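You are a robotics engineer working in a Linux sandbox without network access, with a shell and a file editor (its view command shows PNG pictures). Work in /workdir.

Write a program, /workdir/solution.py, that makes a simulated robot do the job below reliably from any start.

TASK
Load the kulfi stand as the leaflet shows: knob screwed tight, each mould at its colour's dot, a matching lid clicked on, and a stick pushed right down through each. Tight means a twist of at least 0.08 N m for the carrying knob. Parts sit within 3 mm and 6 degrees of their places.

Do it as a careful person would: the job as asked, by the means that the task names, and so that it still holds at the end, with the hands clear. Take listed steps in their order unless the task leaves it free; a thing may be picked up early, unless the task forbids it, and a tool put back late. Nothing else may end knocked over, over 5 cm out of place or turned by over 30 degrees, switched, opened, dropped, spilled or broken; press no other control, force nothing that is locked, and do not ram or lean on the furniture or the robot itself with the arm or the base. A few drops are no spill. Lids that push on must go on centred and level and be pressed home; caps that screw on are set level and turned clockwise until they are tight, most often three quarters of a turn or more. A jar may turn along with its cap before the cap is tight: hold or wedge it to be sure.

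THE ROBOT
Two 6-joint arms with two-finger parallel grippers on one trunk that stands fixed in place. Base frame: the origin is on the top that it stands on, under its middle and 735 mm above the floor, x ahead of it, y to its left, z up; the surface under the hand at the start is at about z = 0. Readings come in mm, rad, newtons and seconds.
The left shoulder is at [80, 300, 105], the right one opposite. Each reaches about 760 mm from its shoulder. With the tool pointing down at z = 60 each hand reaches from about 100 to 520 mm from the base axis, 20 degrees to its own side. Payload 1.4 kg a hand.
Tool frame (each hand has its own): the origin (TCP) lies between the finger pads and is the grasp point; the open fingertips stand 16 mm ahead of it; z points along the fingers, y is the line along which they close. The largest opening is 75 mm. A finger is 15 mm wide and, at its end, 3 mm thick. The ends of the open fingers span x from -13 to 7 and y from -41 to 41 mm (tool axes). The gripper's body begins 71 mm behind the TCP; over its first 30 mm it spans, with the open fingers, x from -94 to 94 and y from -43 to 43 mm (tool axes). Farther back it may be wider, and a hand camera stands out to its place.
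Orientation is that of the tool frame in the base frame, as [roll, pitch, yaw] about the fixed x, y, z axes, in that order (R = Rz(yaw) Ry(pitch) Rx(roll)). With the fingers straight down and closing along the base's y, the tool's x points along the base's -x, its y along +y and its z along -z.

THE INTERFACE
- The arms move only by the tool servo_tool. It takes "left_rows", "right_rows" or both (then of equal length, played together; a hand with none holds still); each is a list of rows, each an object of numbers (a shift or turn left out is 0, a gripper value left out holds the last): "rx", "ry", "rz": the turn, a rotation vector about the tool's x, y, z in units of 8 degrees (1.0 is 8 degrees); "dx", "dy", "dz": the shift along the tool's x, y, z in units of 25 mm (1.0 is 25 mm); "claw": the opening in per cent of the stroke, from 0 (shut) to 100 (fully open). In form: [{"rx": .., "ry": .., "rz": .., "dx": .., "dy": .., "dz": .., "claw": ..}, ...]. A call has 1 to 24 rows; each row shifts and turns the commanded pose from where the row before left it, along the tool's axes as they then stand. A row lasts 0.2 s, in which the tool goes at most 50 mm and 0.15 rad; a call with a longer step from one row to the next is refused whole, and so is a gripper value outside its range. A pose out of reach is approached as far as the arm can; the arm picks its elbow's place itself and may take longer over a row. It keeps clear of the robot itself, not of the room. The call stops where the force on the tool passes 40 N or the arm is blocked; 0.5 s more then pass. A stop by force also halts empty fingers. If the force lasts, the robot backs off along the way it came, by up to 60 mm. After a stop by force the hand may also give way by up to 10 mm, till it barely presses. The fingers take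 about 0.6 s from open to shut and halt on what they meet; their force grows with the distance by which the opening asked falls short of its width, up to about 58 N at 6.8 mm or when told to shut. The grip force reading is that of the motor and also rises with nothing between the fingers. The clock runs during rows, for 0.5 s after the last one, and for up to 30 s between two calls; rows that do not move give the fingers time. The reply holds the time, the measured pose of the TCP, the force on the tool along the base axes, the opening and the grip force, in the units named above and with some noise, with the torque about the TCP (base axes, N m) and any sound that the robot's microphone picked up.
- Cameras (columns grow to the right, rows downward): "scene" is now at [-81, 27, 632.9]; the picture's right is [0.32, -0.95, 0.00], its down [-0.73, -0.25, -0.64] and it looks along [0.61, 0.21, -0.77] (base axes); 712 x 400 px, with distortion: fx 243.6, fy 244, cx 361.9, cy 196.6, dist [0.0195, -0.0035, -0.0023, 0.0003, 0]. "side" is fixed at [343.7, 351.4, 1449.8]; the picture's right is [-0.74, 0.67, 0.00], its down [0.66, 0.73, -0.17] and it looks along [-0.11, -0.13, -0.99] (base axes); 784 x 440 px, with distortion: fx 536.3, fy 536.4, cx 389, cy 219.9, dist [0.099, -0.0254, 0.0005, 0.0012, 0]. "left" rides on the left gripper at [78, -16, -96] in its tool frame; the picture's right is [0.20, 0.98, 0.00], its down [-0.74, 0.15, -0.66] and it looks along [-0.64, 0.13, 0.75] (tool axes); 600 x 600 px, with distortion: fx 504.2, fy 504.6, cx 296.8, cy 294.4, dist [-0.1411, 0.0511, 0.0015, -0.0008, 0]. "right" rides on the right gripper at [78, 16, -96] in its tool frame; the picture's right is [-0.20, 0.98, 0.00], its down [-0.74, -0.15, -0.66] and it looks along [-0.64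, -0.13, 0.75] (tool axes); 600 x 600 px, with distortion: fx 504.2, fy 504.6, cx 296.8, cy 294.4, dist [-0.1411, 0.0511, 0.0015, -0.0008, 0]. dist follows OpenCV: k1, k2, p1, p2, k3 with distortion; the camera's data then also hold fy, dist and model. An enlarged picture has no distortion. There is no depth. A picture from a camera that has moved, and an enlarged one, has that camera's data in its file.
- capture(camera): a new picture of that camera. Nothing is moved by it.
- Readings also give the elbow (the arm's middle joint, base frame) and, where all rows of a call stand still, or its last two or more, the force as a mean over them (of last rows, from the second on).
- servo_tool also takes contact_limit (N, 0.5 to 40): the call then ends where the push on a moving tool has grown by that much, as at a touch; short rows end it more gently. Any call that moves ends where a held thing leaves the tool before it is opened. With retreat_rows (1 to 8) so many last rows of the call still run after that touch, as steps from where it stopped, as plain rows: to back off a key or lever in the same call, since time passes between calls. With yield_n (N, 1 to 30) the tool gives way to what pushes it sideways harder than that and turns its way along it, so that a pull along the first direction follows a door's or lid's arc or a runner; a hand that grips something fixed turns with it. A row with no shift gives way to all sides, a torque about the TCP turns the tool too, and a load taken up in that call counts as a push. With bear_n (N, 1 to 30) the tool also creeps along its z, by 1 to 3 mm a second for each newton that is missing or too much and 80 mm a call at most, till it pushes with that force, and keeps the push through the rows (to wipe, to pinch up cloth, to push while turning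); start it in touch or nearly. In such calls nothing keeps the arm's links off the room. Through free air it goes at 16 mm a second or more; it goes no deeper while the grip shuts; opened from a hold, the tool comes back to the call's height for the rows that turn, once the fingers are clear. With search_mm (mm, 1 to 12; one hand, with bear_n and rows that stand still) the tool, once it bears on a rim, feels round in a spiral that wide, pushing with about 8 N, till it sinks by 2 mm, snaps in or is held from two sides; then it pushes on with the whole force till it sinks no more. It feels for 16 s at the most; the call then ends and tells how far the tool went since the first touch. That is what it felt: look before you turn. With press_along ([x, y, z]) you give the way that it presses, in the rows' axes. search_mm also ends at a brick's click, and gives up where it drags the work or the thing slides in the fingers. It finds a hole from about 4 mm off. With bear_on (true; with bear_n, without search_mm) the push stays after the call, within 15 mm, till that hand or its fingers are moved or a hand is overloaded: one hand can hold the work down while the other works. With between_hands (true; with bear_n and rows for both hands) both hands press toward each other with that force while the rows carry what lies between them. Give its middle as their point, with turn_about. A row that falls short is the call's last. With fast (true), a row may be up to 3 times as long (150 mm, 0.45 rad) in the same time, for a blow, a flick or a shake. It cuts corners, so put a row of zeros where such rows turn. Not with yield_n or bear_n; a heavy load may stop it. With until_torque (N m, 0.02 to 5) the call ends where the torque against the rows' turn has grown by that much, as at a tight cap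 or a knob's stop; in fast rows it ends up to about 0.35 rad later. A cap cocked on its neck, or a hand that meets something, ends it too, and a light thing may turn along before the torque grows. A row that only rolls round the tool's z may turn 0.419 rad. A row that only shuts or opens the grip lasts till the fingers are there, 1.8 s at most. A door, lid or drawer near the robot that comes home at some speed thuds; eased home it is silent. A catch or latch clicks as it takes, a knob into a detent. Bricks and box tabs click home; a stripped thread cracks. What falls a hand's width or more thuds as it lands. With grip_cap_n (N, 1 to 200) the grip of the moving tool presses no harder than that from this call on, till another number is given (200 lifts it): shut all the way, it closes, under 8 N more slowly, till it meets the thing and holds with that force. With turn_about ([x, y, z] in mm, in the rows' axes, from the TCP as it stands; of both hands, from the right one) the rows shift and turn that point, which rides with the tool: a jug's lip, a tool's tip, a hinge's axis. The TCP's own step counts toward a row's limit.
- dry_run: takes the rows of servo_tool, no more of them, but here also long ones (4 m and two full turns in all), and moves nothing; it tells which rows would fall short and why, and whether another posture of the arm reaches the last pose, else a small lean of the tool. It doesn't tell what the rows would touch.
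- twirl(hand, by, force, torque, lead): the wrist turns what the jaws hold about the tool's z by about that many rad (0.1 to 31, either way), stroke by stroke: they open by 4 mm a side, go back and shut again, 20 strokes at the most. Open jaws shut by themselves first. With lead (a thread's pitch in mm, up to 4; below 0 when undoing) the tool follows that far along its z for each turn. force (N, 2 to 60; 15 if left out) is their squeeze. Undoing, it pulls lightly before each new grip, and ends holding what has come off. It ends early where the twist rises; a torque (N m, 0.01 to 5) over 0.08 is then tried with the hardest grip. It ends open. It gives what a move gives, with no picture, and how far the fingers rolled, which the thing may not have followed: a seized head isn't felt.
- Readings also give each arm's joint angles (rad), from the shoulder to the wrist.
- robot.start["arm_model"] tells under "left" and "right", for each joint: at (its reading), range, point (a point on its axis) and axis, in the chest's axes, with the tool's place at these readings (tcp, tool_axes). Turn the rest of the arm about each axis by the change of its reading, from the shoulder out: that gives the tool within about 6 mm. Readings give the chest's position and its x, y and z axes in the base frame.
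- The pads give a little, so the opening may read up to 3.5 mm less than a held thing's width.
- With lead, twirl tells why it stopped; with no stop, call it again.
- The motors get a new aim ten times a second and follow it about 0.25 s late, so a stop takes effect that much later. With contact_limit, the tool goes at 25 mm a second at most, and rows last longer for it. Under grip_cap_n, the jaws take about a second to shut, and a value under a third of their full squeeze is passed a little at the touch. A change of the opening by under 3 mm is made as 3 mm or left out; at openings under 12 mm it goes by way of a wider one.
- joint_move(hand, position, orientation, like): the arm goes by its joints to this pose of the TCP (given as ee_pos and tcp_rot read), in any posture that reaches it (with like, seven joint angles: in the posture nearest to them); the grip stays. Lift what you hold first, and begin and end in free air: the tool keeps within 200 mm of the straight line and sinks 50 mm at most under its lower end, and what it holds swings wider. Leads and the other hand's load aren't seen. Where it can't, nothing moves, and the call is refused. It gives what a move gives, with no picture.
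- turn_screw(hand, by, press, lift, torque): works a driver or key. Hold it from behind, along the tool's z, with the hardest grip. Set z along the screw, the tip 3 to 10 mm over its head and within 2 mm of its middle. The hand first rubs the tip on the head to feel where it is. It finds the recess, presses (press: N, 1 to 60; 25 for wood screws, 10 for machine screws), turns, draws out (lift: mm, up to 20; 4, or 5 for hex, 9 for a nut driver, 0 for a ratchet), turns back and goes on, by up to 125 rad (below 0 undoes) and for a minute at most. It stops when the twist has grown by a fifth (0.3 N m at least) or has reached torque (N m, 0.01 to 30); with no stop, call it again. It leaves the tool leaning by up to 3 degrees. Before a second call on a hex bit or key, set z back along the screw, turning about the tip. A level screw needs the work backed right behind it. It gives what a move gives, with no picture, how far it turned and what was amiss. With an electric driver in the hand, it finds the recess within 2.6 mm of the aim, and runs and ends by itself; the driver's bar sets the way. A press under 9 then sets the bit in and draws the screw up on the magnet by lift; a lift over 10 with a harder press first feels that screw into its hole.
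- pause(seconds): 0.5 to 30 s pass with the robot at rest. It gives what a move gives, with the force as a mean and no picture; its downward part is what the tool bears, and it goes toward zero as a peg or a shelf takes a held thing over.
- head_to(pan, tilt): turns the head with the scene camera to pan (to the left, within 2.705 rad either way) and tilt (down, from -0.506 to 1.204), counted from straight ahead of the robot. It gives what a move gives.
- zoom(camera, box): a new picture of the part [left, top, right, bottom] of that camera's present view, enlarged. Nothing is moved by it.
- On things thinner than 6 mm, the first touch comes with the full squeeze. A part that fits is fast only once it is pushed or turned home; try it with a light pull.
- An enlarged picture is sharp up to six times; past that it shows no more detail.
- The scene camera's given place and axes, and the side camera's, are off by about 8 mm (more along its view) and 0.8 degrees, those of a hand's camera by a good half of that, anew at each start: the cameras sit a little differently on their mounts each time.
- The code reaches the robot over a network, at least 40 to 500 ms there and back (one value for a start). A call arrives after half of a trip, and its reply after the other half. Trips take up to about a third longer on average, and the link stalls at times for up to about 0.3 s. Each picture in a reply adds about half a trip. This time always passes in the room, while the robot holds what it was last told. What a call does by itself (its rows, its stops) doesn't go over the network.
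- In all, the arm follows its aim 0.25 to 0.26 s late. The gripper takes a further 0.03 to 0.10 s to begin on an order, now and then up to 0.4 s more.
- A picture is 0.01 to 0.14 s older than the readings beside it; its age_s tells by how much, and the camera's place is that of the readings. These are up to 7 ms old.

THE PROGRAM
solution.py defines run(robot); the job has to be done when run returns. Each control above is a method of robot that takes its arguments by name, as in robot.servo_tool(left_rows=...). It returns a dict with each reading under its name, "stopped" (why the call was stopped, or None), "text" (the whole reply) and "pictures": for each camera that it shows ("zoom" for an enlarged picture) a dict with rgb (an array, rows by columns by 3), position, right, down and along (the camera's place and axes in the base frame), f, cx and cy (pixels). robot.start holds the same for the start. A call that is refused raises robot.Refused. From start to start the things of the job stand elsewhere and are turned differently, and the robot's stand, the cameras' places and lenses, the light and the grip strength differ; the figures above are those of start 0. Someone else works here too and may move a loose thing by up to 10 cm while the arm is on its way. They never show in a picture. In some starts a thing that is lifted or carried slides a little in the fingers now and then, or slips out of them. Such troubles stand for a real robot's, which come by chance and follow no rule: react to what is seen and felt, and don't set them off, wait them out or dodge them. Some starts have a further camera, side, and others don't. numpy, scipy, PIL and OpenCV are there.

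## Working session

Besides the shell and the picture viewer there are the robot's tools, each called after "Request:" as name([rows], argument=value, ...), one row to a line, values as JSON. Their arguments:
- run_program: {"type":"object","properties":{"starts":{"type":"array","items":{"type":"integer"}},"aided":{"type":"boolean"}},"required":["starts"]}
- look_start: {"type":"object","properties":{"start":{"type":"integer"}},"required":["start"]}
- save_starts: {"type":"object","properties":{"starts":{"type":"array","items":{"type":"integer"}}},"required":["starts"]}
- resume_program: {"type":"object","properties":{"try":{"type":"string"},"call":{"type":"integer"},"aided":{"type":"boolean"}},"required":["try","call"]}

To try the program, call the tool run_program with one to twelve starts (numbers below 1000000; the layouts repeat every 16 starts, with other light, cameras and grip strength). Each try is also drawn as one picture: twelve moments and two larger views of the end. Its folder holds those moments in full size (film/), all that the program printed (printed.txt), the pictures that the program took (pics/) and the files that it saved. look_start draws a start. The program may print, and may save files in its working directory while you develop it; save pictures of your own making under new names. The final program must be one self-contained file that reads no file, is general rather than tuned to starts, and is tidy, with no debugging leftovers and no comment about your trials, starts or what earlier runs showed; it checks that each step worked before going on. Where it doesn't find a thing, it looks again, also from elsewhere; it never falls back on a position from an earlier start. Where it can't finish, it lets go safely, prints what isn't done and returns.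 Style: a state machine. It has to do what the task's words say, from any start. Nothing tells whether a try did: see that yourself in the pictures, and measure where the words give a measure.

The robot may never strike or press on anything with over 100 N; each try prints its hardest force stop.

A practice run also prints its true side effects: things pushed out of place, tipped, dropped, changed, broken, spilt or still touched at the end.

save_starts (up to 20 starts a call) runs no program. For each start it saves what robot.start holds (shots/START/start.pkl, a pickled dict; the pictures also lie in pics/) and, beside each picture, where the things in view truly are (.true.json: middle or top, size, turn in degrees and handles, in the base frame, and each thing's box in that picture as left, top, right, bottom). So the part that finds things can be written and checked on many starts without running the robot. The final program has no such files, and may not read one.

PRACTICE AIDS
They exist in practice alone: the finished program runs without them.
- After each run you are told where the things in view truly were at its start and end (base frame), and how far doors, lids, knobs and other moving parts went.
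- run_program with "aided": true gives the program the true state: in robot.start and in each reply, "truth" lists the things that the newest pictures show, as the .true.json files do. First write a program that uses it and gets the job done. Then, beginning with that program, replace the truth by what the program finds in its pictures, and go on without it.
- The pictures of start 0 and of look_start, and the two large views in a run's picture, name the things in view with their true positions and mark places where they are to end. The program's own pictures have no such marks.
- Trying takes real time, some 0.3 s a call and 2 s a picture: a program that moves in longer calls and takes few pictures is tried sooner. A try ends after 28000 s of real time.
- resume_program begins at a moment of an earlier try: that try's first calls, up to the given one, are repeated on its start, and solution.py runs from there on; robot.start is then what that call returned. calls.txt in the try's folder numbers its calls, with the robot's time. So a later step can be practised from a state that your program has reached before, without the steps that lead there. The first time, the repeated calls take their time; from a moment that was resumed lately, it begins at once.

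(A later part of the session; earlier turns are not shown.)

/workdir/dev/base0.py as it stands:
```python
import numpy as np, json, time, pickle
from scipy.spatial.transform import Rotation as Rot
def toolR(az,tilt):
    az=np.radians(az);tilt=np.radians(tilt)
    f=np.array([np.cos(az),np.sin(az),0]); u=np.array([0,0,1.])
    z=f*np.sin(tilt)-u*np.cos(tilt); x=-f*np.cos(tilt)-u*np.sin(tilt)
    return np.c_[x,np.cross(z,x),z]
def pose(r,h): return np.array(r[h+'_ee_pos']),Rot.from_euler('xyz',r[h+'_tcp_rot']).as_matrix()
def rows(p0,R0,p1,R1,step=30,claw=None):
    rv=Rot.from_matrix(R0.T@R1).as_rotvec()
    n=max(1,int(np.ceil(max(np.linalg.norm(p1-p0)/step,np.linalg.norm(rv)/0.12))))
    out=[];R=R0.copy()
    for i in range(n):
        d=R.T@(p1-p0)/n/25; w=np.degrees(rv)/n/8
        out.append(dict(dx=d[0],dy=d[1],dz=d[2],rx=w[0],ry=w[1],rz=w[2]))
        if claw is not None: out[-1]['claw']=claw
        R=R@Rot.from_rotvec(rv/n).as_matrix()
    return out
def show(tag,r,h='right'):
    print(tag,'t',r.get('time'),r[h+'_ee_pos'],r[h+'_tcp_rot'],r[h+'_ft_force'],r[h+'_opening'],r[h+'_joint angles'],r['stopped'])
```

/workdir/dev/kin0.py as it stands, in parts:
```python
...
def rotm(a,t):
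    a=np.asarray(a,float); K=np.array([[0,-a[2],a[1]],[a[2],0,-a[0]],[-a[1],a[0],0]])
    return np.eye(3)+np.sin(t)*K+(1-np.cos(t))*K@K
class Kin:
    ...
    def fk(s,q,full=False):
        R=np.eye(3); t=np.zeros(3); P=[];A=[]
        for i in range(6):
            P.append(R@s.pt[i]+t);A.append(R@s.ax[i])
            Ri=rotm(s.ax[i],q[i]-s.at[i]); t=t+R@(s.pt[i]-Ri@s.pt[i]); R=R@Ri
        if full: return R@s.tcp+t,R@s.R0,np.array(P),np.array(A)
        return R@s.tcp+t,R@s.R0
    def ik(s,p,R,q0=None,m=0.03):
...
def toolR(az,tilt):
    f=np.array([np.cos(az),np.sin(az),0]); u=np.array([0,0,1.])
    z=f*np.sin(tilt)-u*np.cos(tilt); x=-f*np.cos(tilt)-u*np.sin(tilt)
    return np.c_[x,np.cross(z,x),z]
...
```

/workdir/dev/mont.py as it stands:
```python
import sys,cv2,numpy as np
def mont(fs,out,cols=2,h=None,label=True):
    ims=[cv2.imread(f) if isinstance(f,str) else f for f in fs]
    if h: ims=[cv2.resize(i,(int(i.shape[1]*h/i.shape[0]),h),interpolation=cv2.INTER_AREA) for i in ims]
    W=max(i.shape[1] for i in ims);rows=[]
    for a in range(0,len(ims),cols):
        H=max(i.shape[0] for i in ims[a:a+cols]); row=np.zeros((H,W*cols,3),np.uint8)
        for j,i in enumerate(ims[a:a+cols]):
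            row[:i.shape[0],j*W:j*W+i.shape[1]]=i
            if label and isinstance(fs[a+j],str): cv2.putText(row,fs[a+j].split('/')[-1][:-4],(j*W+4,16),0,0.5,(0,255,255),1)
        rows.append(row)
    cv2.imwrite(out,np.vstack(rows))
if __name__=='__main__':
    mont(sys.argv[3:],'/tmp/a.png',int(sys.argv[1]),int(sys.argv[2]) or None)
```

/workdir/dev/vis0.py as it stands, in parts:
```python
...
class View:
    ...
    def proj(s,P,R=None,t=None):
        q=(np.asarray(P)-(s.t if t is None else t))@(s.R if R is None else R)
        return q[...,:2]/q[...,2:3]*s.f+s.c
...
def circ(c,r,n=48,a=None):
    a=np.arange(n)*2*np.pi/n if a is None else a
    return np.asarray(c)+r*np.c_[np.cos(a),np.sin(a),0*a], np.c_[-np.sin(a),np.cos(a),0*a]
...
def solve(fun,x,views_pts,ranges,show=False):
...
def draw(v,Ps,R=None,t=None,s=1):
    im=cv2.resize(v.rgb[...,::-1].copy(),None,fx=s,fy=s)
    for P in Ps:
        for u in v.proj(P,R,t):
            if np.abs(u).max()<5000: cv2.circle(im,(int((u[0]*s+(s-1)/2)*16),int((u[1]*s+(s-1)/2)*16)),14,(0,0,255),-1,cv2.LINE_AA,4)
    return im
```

```bash
cd /workdir/dev; cat > g3.py <<'EOF'
from vis0 import *; from mont import mont
from kin0 import Kin,rotm
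out=pickle.load(open('g2.pkl','rb'))
ang=np.radians(30+60*np.arange(6)); U=np.c_[np.cos(ang),np.sin(ang),0*ang]; Z=np.array([0,0,1.])
V,C=out['15']
def test(name,mk,x0,rs=(8,5,3,2,1.5),Vs=V):
    def fun(x):
        L=[]
        for v in Vs:
            cs=mk(x,v); L.append((v,v.R,v.t,np.vstack([c[0] for c in cs]),np.vstack([c[1] for c in cs])))
        return L
    x,q=solve(fun,np.array(x0,float),None,rs); print(name,np.round(x,2),round(q,2)); return fun(x)
def arc(c,r,v,near,n=24,w=1.3):
    d=v.t-c; a=np.arctan2(d[1],d[0])+(0 if near else np.pi)+np.linspace(-w,w,n); return circ(c,r,a=a)
def sides(c,r,z0,z1,v,n=10):
    d=v.t-c; a=np.arctan2(d[1],d[0]); b=np.arccos(r/np.hypot(*d[:2])); o=[]
    for s in (1,-1):
        p=c+r*np.array([np.cos(a+s*b),np.sin(a+s*b),0]); o.append((p+np.linspace(z0,z1,n)[:,None]*Z,np.tile(Z,(n,1))))
    return o
A=[]
A.append(test('ring outer far R,r,z',lambda x,v:[arc(C+u*x[0]+Z*x[2],x[1],v,0) for u in U],[66,25,55]))
A.append(test('ring inner near R,r,z',lambda x,v:[arc(C+u*x[0]+Z*x[2],x[1],v,1,w=1) for u in U],[66,18,55]))
A.append(test('disc far',lambda x,v:[arc(C+Z*x[1],x[0],v,0,60)],[43,55]))
A.append(test('base',lambda x,v:[circ(C+Z*x[1],x[0],150)],[98,14],(20,12,8,5,3,2)))
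A.append(test('post r, dx,dy',lambda x,v:sides(C+[x[1],x[2],0],x[0],70,110,v),[5,0,0]))
ims=[draw(V[i],[a[i][3] for a in A]+[C+Z*np.arange(100,150,10)[:,None]]) for i in (5,9,0,8)]
mont(ims,'/tmp/a.png',2)
EOF
python3 g3.py
```

```text
ring outer far R,r,z [68.3  26.4  54.42] 0.73
ring inner near R,r,z [67.18 19.02 54.35] 0.46
disc far [43.52 54.96] 0.37
base [96.92  8.76] 0.52
post r, dx,dy [5.11 0.04 0.  ] 0.87
```

View /tmp/a.png

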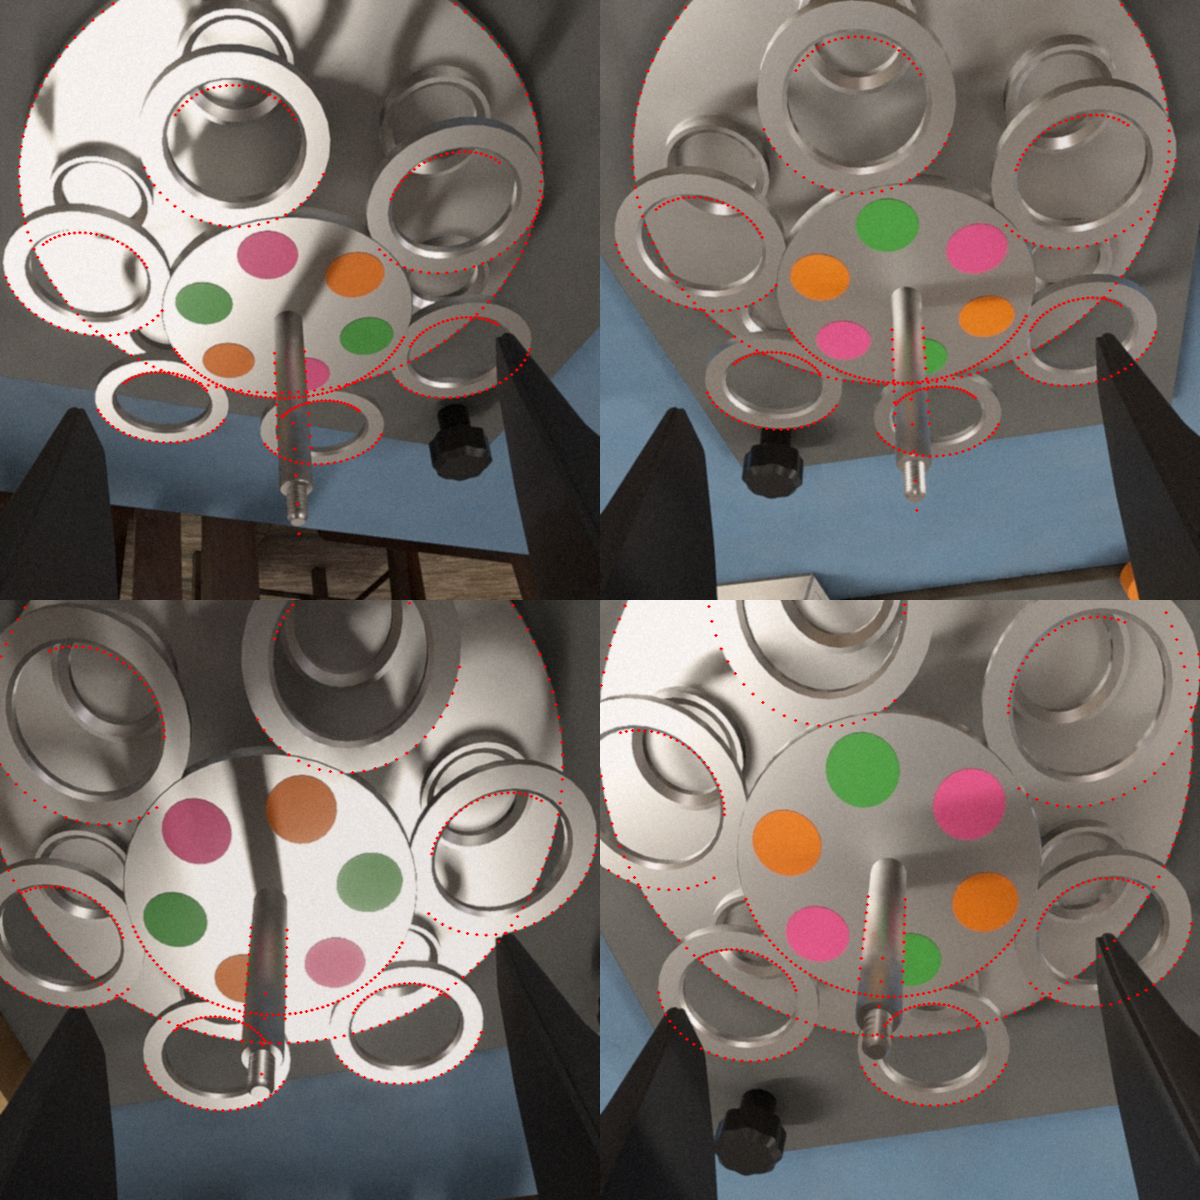

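```bash
cd /workdir/dev; cat > g4.py <<'EOF'
from vis0 import *
from kin0 import Kin,rotm
np.set_printoptions(linewidth=200,suppress=True)
out=pickle.load(open('g2.pkl','rb'))
for run,(V,C) in out.items():
    D=pickle.load(open(f'../runs/005_start{run}/data.pkl','rb')); k=Kin(D['start'],'right')
    E=[];M=[]
    for v in V:
        v.q=np.array(v.read['right_joint angles'])[[0,1,3,4,5,6]]; p,R=k.fk(v.q)
        v.p=np.array(v.read['right_ee_pos']); v.Rt=Rot.from_euler('xyz',v.read['right_tcp_rot']).as_matrix()
        E.append(np.r_[p-v.p,np.degrees(Rot.from_matrix(R@v.Rt.T).as_rotvec())])
        M.append(np.r_[v.Rt.T@(v.t0-v.p),np.degrees(Rot.from_matrix(v.Rt.T@v.R0).as_rotvec())])
    print(run,'fk-read mean',np.round(np.mean(E,0),2),'sd',np.round(np.std(E,0),2)); print(' mount',np.round(np.mean(M,0),2),np.round(np.std(M,0),2))
    def tau(q):
        p,R,P,A=k.fk(q,True); com=[(P[1]+P[2])/2,(P[2]+P[3])/2,P[4],p-R[:,2]*130-R[:,0]*40]; ms=[1.3,1.2,0.5,0.9]; first=[1,2,3,5]
        return np.array([sum(m*9.81e-3*np.cross(c-P[j],[0,0,-1])@A[j] for c,m,f in zip(com,ms,first) if f>=j) for j in range(6)])
    for v in V: v.tau=tau(v.q)
    def res(x,sag,prior=True):
        o=[]
        for v in V:
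            p0,R0,P,A=k.fk(v.q,True); dq=np.radians(x[:6])+sag*np.radians(x[17:23])*v.tau
            p1,R1=k.fk(v.q+dq); dR=R1@R0.T
            Rc=dR@v.R0@Rot.from_rotvec(np.radians(x[6:9])).as_matrix(); tc=p1+dR@(v.t0-p0)+dR@v.R0@x[9:12]
            Rs=rotm([0,0,1],np.radians(x[15])); c0=C+[0,0,55]
            tm=c0+x[12:15]+Rs@(v.t-c0)*(1+x[16]/100); Rm=Rs@v.R
            e=Rm@Rc.T; pt=c0+x[12:15]
            o+=list((tm-pt)-e@(tc-pt))+list(np.degrees(Rot.from_matrix(e).as_rotvec())*3)
        return np.r_[o,x[:6]/1.5*.4,x[6:9]/0.4*.4,x[9:12]/4*.4,x[17:23]*0.4] if prior else np.array(o).reshape(-1,6)
    for sag in (0,1):
        s=least_squares(lambda x:res(x,sag),np.zeros(23)); r=res(s.x,sag,False)
        print(' sag',sag,'dq',np.round(s.x[:6],2),'mR',np.round(s.x[6:9],2),'mt',np.round(s.x[9:12],1),'stand',np.round(s.x[12:17],1),np.round(s.x[17:],2),'\n    rms mm',np.round(r[:,:3].std(0),2),'deg',np.round(r[:,3:].std(0)/3,2))
EOF
python3 g4.py
```

```text
2 fk-read mean [-0.12 -0.09 -0.21 -0.02  0.02 -0.02] sd [0.16 0.1  0.24 0.06 0.07 0.07]
 mount [ 78.1   16.01 -96.63 -29.36 -36.22  96.8 ] [0.24 0.13 0.19 0.08 0.13 0.09]
 sag 0 dq [-0.   -0.22 -0.34 -0.47 -0.78 -0.05] mR [-0.25 -0.03 -0.02] mt [-0.1 -1.2  3.1] stand [ 8.7 -8.2  8.4  0.5 -5.1] [0. 0. 0. 0. 0. 0.] 
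    rms mm [0.3  0.38 0.55] deg [0.1  0.13 0.13]
 sag 1 dq [ 0.   -0.51 -3.12 -0.07 -0.78 -0.03] mR [-0.23 -0.04 -0.03] mt [-0.1  0.7  1.1] stand [ 7.5 -8.9 12.1  0.5 -5. ] [-0.    0.02  0.53 -0.37 -0.36 -0.01] 
    rms mm [0.27 0.36 0.39] deg [0.08 0.09 0.13]
7 fk-read mean [ 0.02  0.17 -0.09  0.02  0.04  0.01] sd [0.19 0.15 0.21 0.06 0.06 0.05]
 mount [ 78.37  16.23 -96.63 -29.45 -36.27  96.91] [0.21 0.33 0.25 0.08 0.07 0.09]
 sag 0 dq [-0.   -0.33  0.3   0.19  1.74 -1.07] mR [-0.36 -0.08 -0.19] mt [-0.6 -0.2  2.4] stand [  4.8 -15.    7.3  -0.2  -5.4] [0. 0. 0. 0. 0. 0.] 
    rms mm [0.53 0.51 0.53] deg [0.16 0.15 0.16]
 sag 1 dq [-0.   -0.65 -2.67  0.16  1.74 -1.05] mR [-0.33 -0.08 -0.2 ] mt [-0.6  2.7 -1.4] stand [  4.  -15.3  10.3  -0.2  -4.8] [ 0.    0.04  0.64 -0.23 -1.49 -0.01] 
    rms mm [0.46 0.49 0.41] deg [0.13 0.11 0.16]
15 fk-read mean [-0.12 -0.1   0.07 -0.01 -0.01  0.02] sd [0.19 0.16 0.17 0.05 0.05 0.04]
 mount [ 77.89  16.34 -96.51 -29.53 -36.28  96.81] [0.48 0.28 0.17 0.09 0.08 0.06]
 sag 0 dq [-0.   -0.02 -0.61 -0.19  0.91  0.54] mR [-0.24 -0.22 -0.2 ] mt [ 1.5 -1.8  3.5] stand [ 10.3 -11.    9.6   0.1  -4.6] [0. 0. 0. 0. 0. 0.] 
    rms mm [0.24 0.31 0.42] deg [0.1  0.14 0.12]
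 sag 1 dq [-0.   -0.4  -2.99  0.14  0.9   0.57] mR [-0.22 -0.23 -0.21] mt [1.5 0.1 1.3] stand [  8.9 -11.7  12.9   0.1  -4.4] [-0.    0.04  0.46 -0.27 -0.09 -0.01] 
    rms mm [0.19 0.29 0.26] deg [0.09 0.09 0.12]
```

```bash
cd /workdir/dev; cat > g5.py <<'EOF'
from vis0 import *; from mont import mont
from kin0 import Kin,rotm
np.set_printoptions(linewidth=200,suppress=True)
Z=np.array([0,0,1.])
def cam(v,x): return Rot.from_rotvec(x[:3]/200).as_matrix()@v.R, v.t+x[3:6]
def holes(v):
    g=cv2.GaussianBlur(v.rgb.max(2).astype(np.float32),(0,0),1.5); bg=cv2.medianBlur(v.rgb.max(2),41).astype(np.float32)
    m=(g<0.45*bg)&(bg>90); n,lab,st,ce=cv2.connectedComponentsWithStats(m.astype(np.uint8))
    return np.array([ce[i] for i in range(1,n) if 25<st[i,4]<1500 and st[i,4]>0.55*st[i,2]*st[i,3]])
out={}
for run in ('2','7','15'):
    D=pickle.load(open(f'../runs/005_start{run}/data.pkl','rb')); T=D['start']['truth']
    M=np.array([t['centre'] for t in T if 'kulfi' in t['name']])+45*Z
    V=[]
    for l in [l for l in D['log'] if l['hand']=='left'][0:14:2]:
        v=View(l['pic']); v.read=l['read']; h=holes(v); u=v.proj(M-6*Z)
        # translation vote
        best=max(((sum(np.linalg.norm(h-(uu+d),axis=1).min()<12 for uu in u)-np.linalg.norm(d)/200,tuple(d)) for d in (a-b for a in h for b in u) if np.linalg.norm(d)<70)); d=np.array(best[1])
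        idx=[(i,np.linalg.norm(h-(uu+d),axis=1).argmin()) for i,uu in enumerate(u) if np.linalg.norm(h-(uu+d),axis=1).min()<16]
        s=least_squares(lambda x:np.r_[(v.proj(M[[i for i,j in idx]]-6*Z,*cam(v,x))-h[[j for i,j in idx]]).ravel(),x*0.3],np.zeros(6)); v.R,v.t=cam(v,s.x)
        def fun(x):
            cs=[]
            for m in M:
                dd=v.t-m; cs.append(circ(m,20.5,a=np.arctan2(dd[1],dd[0])+np.pi+np.linspace(-1.7,1.7,50)))
            return [(v,*cam(v,x),np.vstack([c[0] for c in cs]),np.vstack([c[1] for c in cs]))]
        x,q=solve(fun,np.zeros(6),None,(10,6,4,2,2)); v.R,v.t=cam(v,x)
        print(run,len(idx),round(q,2),np.round(np.degrees(Rot.from_matrix(v.R@v.R0.T).as_rotvec()),2),np.round(v.t-v.t0,1)); V.append(v)
    out[run]=(V,M)
pickle.dump(out,open('g5.pkl','wb'))
V,M=out['15']
mont([draw(v,[circ(m,20.5)[0] for m in M]) for v in V[:6]],'/tmp/a.png',3,500)
EOF
python3 g5.py
```

```text
2 2 0.6 [ 3.7  -0.2  -3.38] [-9.7  2.9 -7.9]
2 3 0.62 [ 3.74  1.   -3.35] [-5.9  2.3 -0. ]
2 3 0.69 [ 3.42  1.41 -2.48] [-9.1  4.6 -1.1]
2 3 0.65 [ 3.6  -0.03 -1.8 ] [-11.    3.3  -9. ]
2 3 0.66 [ 3.16  0.71 -3.55] [-9.5  1.5 -5.6]
2 1 0.58 [ 3.48  0.93 -2.65] [-10.6  -7.   -7.9]
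2 2 0.61 [ 3.26  0.75 -3.18] [-0.9  4.3  0.3]
7 5 0.67 [-1.17  2.2   2.36] [ 9.7 -4.   9.2]
7 5 0.65 [-0.66  1.19  2.41] [  5.9 -10.    6.6]
7 3 0.72 [-2.13  0.65  2.72] [  2.9 -11.4   3.6]
7 4 0.68 [-1.58  1.53  2.53] [ 6.3 -6.5  6.9]
7 6 0.6 [-0.95  0.74  1.89] [ 7.2 -4.9  5.6]
7 3 0.59 [-3.19  1.02  2.19] [8.5 4.7 9. ]
7 3 0.63 [-1.86  1.21  2.45] [ 2.8 -6.5  2.7]
15 4 0.73 [1.25 0.32 3.28] [-2.6 -1.3  2.1]
15 6 0.71 [3.02 0.35 3.57] [-2.6 -7.2  4.9]
15 4 0.74 [0.67 0.07 3.6 ] [-7.1 -3.4  4.4]
15 4 0.76 [ 1.55 -0.01  3.75] [-3.  -5.1 -0.8]
15 5 0.59 [2.21 0.36 2.92] [-2.3 -4.  -0. ]
15 3 0.61 [0.31 0.6  3.19] [-1.3 -0.5  2.9]
15 4 0.71 [0.86 0.13 3.55] [-4.3  1.4  4.2]
```

View /tmp/a.png

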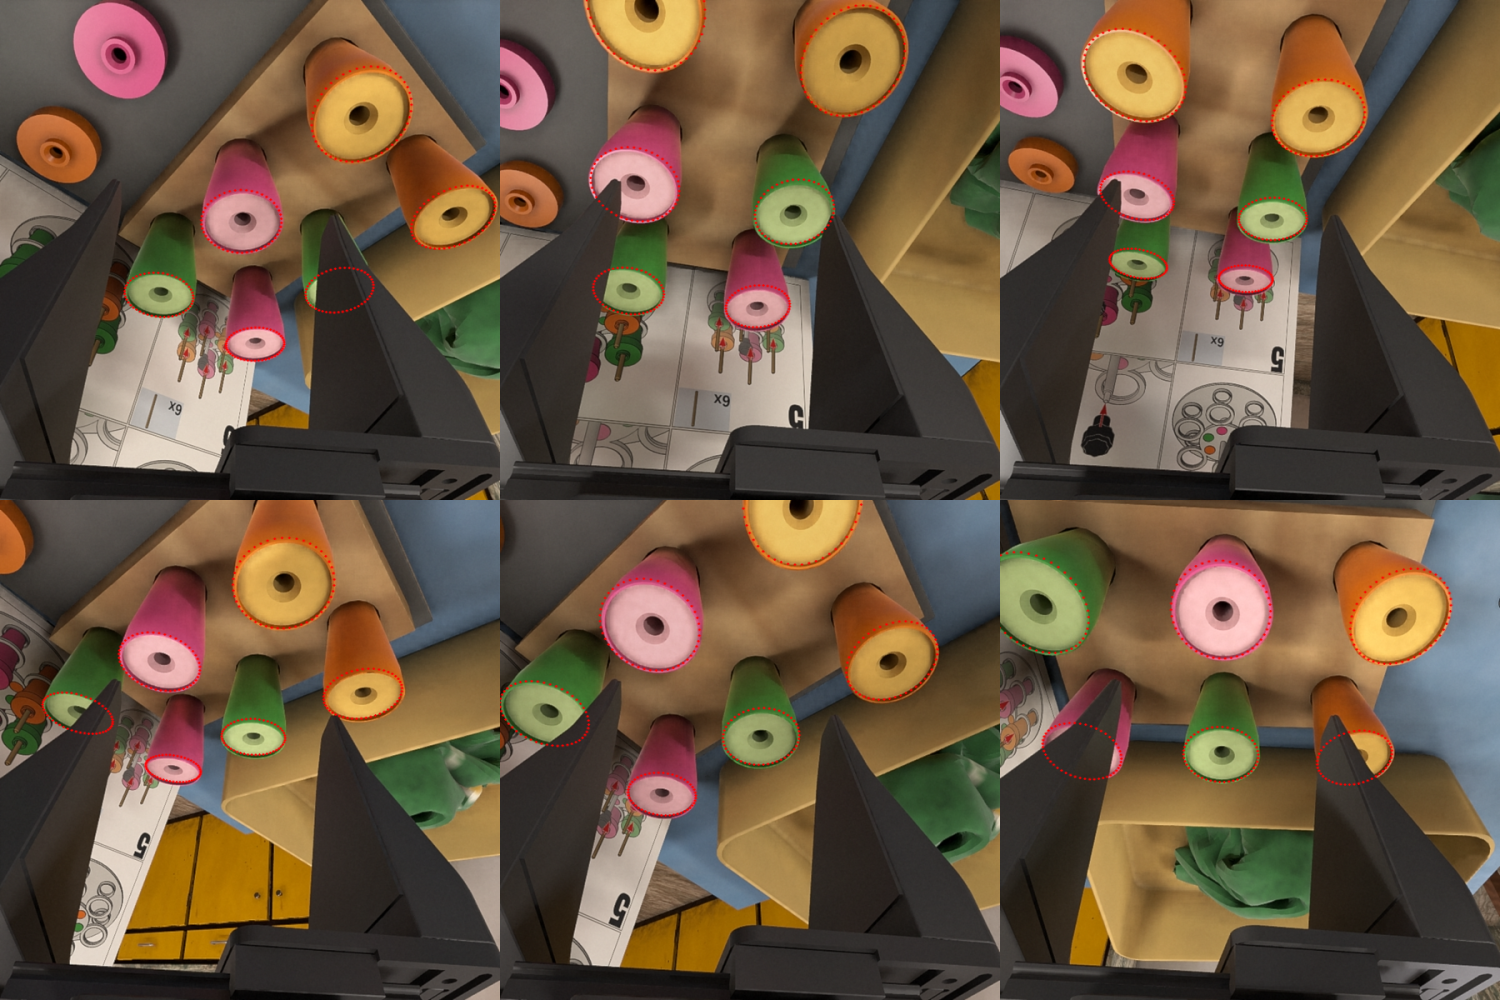

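```bash
cd /workdir/dev
cat > c1.py <<'EOF'
import pickle,numpy as np,cv2
from mont import mont
ims=[]
for s in (1,3,4,9,11,13):
    d=pickle.load(open(f'../shots/{s}/start.pkl','rb')); rgb=d['pictures']['left']['rgb'][:400]
    hsv=cv2.cvtColor(cv2.GaussianBlur(rgb,(0,0),1.0),cv2.COLOR_RGB2HSV_FULL).astype(np.float32)
    H=hsv[...,0]*360/256;S=hsv[...,1]/255;V=hsv[...,2]/255
    sc=np.zeros((400,600,3),np.uint8); m=V>0.15
    h=(H[m]+60)%360; sc[np.clip(399-S[m]*399,0,399).astype(int),np.clip(h*2.1,0,599).astype(int)]=rgb[m][:,::-1]
    for a in range(-60,230,20): cv2.putText(sc,str(a),(int((a+60)*2.1),395),0,0.35,(255,255,255),1); sc[::6,int((a+60)*2.1)]=120
    sc[::80,::6]=120
    ims+=[rgb[...,::-1].copy(),sc]
mont(ims,'/tmp/a.png',4,300)
EOF
python3 c1.py
```

```text
(no output)
```

View /tmp/a.png

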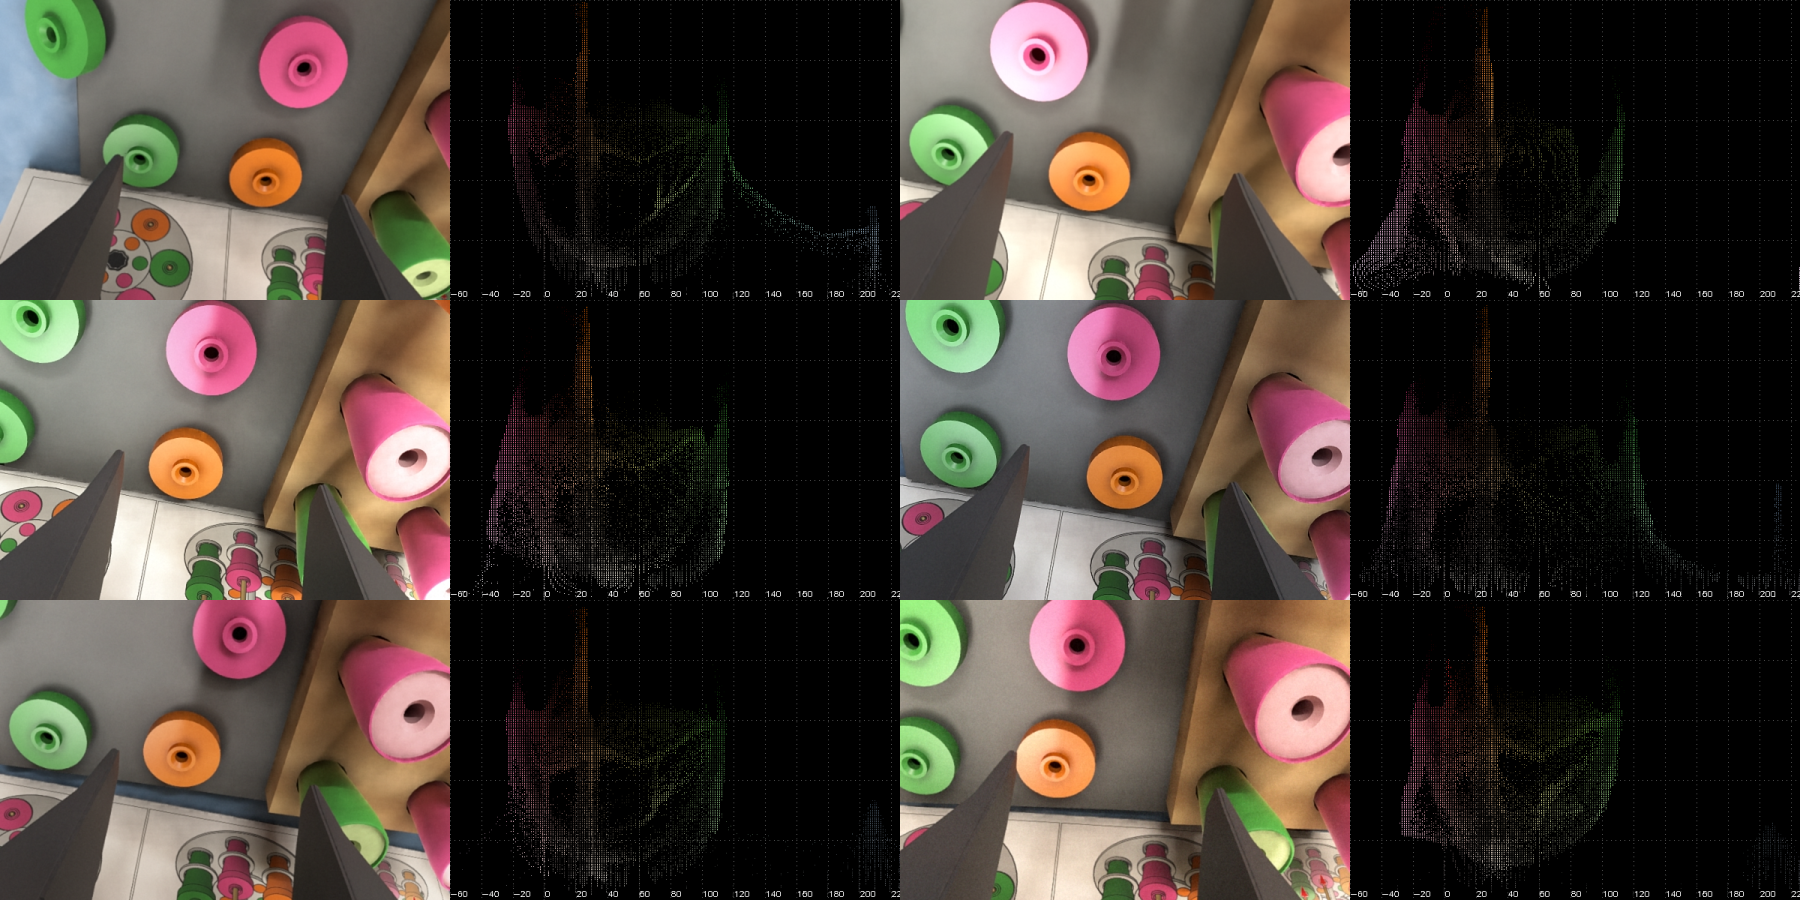

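```bash
cd /workdir; cat dev/base0.py > solution.py; sed -n '/^def rotm/,/^def toolR/p' dev/kin0.py | head -n -1 >> solution.py; cat >> solution.py <<'EOF'
def run(robot):
    r=robot.start; log=[]
    K={h:Kin(r,h) for h in ('left','right')}
    def go(h,p,az=0,tilt=0,R=None,claw=None):
        nonlocal r
        R=toolR(az,tilt) if R is None else R; q,e=K[h].ik(np.array(p,float),R)
        if e>0.1: print('skip',h,p,az,tilt); return False
        q0=np.array(r[h+'_joint angles'])[[0,1,3,4,5,6]]
        n=max(1,int(np.ceil(np.abs(q-q0).max()/0.07))); out=[]; pa,Ra=K[h].fk(q0)
        for i in range(1,n+1):
            pb,Rb=K[h].fk(q0+(q-q0)*i/n); out+=rows(pa,Ra,pb,Rb,45,claw); pa,Ra=pb,Rb
        for a in range(0,len(out),24): r=robot.servo_tool(**{h+'_rows':out[a:a+24]})
        return True
    def at(cam,P,size,tag):
        p=robot.capture(camera=cam)['pictures'][cam]; d=np.array(P)-p['position']; z=d@p['along']
        u=np.array([d@p['right'],d@p['down']])/z*p['f']+[p['cx'],p['cy']]; s=size/z*p['f']/2
        H,W=p['rgb'].shape[:2]; u=np.clip(u,[s,s],[W-s,H-s])
        z=robot.zoom(camera=cam,box=[float(u[0]-s),float(u[1]-s),float(u[0]+s),float(u[1]+s)])
        log.append(dict(hand=cam,tag=tag,pic=z['pictures']['zoom'],read={k:v for k,v in r.items() if k not in('pictures','text','truth')}))
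    def over(h,P,az,tilt,back,up):
        return go(h,np.array(P)-back*np.array([np.cos(np.radians(az)),np.sin(np.radians(az)),0])+[0,0,up],az,tilt)
    T=r['truth']
    knob=[t for t in T if 'knob' in t['name']][0]['centre']
    go('right',[330,-297,165],0,5)
    for az,tilt,back,up in((45,10,10,150),(75,10,10,150),(75,35,90,160)):
        if over('right',knob,az,tilt,back,up): at('right',knob,80,'knob')
    go('right',[300,-100,200],45,25)
    go('right',[260,20,200],60,25)
    if go('right',[300,100,70],75,30): pass
    go('right',[260,20,200],60,25)
    v=np.array([380,0,-420.]); v/=np.linalg.norm(v)
    for name,R in (('x',np.c_[v,np.cross([0,1,0],v),[0,1,0]]),('y',np.c_[np.cross(v,[0,1,0]),v,[0,1,0]]),('y2',np.c_[np.cross(-v,[0,1,0]),-v,[0,1,0]])):
        if go('right',[280,110,240],R=R): at('scene',[280,0,240],330,'grip'+name)
    go('right',[260,20,200],60,25)
    go('right',[220,-200,200],30,25)
    st=[t for t in T if 'stick' in t['name']][0]['centre']
    for az,tilt,back,up in((0,10,10,95),(-20,30,40,90)):
        if over('right',st,az,tilt,back,up): at('right',np.array(st)+[0,0,20],110,'stick')
    go('right',[200,-400,180],-40,15)
    go('left',[270,297,160],0,5)
    lid=min((t['centre'] for t in T if 'lid' in t['name'] and t['tilt']==0),key=lambda c:c[1])
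    go('left',[260,200,140],-30,5)
    for az,tilt,back,up in((-30,0,-10,75),(-60,15,10,50),(-60,30,10,30)):
        if over('left',lid,az,tilt,back,up): at('left',lid,90,'lid')
    go('left',[260,200,160],-30,5)
    m=[t['centre'] for t in T if 'rose' in t['name']]; m=min(m,key=lambda c:c[0]); top=np.array(m)+[0,0,45]
    for az,tilt,back,up in((30,0,-15,62),(30,15,10,50),(30,30,15,40)):
        if over('left',top,az,tilt,back,up): at('left',top-[0,0,10],90,'mould')
    m=[t['centre'] for t in T if 'kulfi' in t['name'] and t['tilt']>0][0]
    for az,tilt,back,up in((60,0,-15,140),(110,0,-15,140),(150,0,0,140)):
        if over('left',m,az,tilt,back,up): at('left',m,150,'lying')
    go('left',[200,400,160],30,10); go('left',[220,250,160],0,10)
    for p,az,tilt in (([250,60,170],-50,15),([330,0,200],-50,30)):
        go('left',p,az,tilt)
        robot.head_to(pan=0.5,tilt=0.9)
        z=robot.zoom(camera='scene',box=[150,60,560,330]); log.append(dict(hand='scene',tag='sv',pic=z['pictures']['zoom']))
    pickle.dump(dict(start=robot.start,log=log),open('data.pkl','wb'))
EOF
sed -i 's/    if go(.right.,\[300,100,70\],75,30): pass//' solution.py
```

```text
(no output)
```

Request:
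run_program(starts=[9], aided=true)

```text
start 9: the program ran to its end; ended at 96 s after 62 calls; force stops 0; side effects: none; picture: runs/006_start9/film.png
truly, at the start (base frame, mm): pista kulfi mould middle [288.0, 455.0, 57.0], turned -90.0 degrees; bamboo stick middle [208.0, -335.0, 70.0], turned -90.0 degrees; mango kulfi mould middle [213.0, 375.0, 57.0], turned -90.0 degrees; bamboo stick middle [278.0, -335.0, 70.0], turned -90.0 degrees; rose kulfi mould middle [363.0, 455.0, 57.0], turned -90.0 degrees; bamboo stick middle [348.0, -335.0, 70.0], turned -90.0 degrees; pista kulfi mould middle [363.0, 375.0, 57.0], turned -90.0 degrees; bamboo stick middle [228.0, -385.0, 70.0], turned -90.0 degrees; mango kulfi mould middle [127.0, 433.0, 16.0], turned 115.0 degrees; bamboo stick middle [298.0, -385.0, 70.0], turned -90.0 degrees; rose kulfi mould middle [288.0, 375.0, 57.0], turned -90.0 degrees; bamboo stick middle [368.0, -385.0, 70.0], turned -90.0 degrees; carrying knob middle [373.0, -70.0, 29.0], turned -90.0 degrees; mould lid middle [288.0, 200.0, 21.0], turned -90.0 degrees; mould lid middle [363.0, 307.0, 21.0], turned 80.0 degrees; mould lid middle [209.0, 285.0, 21.0], turned -90.0 degrees
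truly, at the end (base frame, mm): pista kulfi mould middle [288.0, 455.0, 57.0], turned -90.0 degrees; bamboo stick middle [208.0, -335.0, 70.0], turned -90.0 degrees; mango kulfi mould middle [213.0, 375.0, 57.0], turned -90.0 degrees; bamboo stick middle [278.0, -335.0, 70.0], turned -90.0 degrees; rose kulfi mould middle [363.0, 455.0, 57.0], turned -90.0 degrees; bamboo stick middle [348.0, -335.0, 70.0], turned -90.0 degrees; pista kulfi mould middle [363.0, 375.0, 57.0], turned -90.0 degrees; bamboo stick middle [228.0, -385.0, 70.0], turned -90.0 degrees; mango kulfi mould middle [127.0, 433.0, 16.0], turned 115.0 degrees; bamboo stick middle [298.0, -385.0, 70.0], turned -90.0 degrees; rose kulfi mould middle [288.0, 375.0, 57.0], turned -90.0 degrees; bamboo stick middle [368.0, -385.0, 70.0], turned -90.0 degrees; carrying knob middle [373.0, -70.0, 29.0], turned -90.0 degrees; mould lid middle [288.0, 200.0, 21.0], turned -90.0 degrees; mould lid middle [363.0, 307.0, 21.0], turned 80.0 degrees; mould lid middle [209.0, 285.0, 21.0], turned -90.0 degrees
skip right [370.41180955 -79.65925826 179.        ] 75 10
skip right [280, 110, 240] 0 0
skip left [127. 433. 156.] 150 0
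```

```bash
cd /workdir/dev; python3 -c "
import pickle,cv2
from mont import mont
D=pickle.load(open('../runs/006_start9/data.pkl','rb'))
print([l['tag'] for l in D['log']])
mont([l['pic']['rgb'][...,::-1].copy() for l in D['log'] if l['hand']!='scene'],'/tmp/a.png',4,450)
mont([l['pic']['rgb'][...,::-1].copy() for l in D['log'] if l['hand']=='scene'],'/tmp/b.png',2)
"
```

```text
['knob', 'knob', 'gripx', 'gripy2', 'stick', 'stick', 'lid', 'lid', 'lid', 'mould', 'mould', 'mould', 'lying', 'lying', 'sv', 'sv']
```

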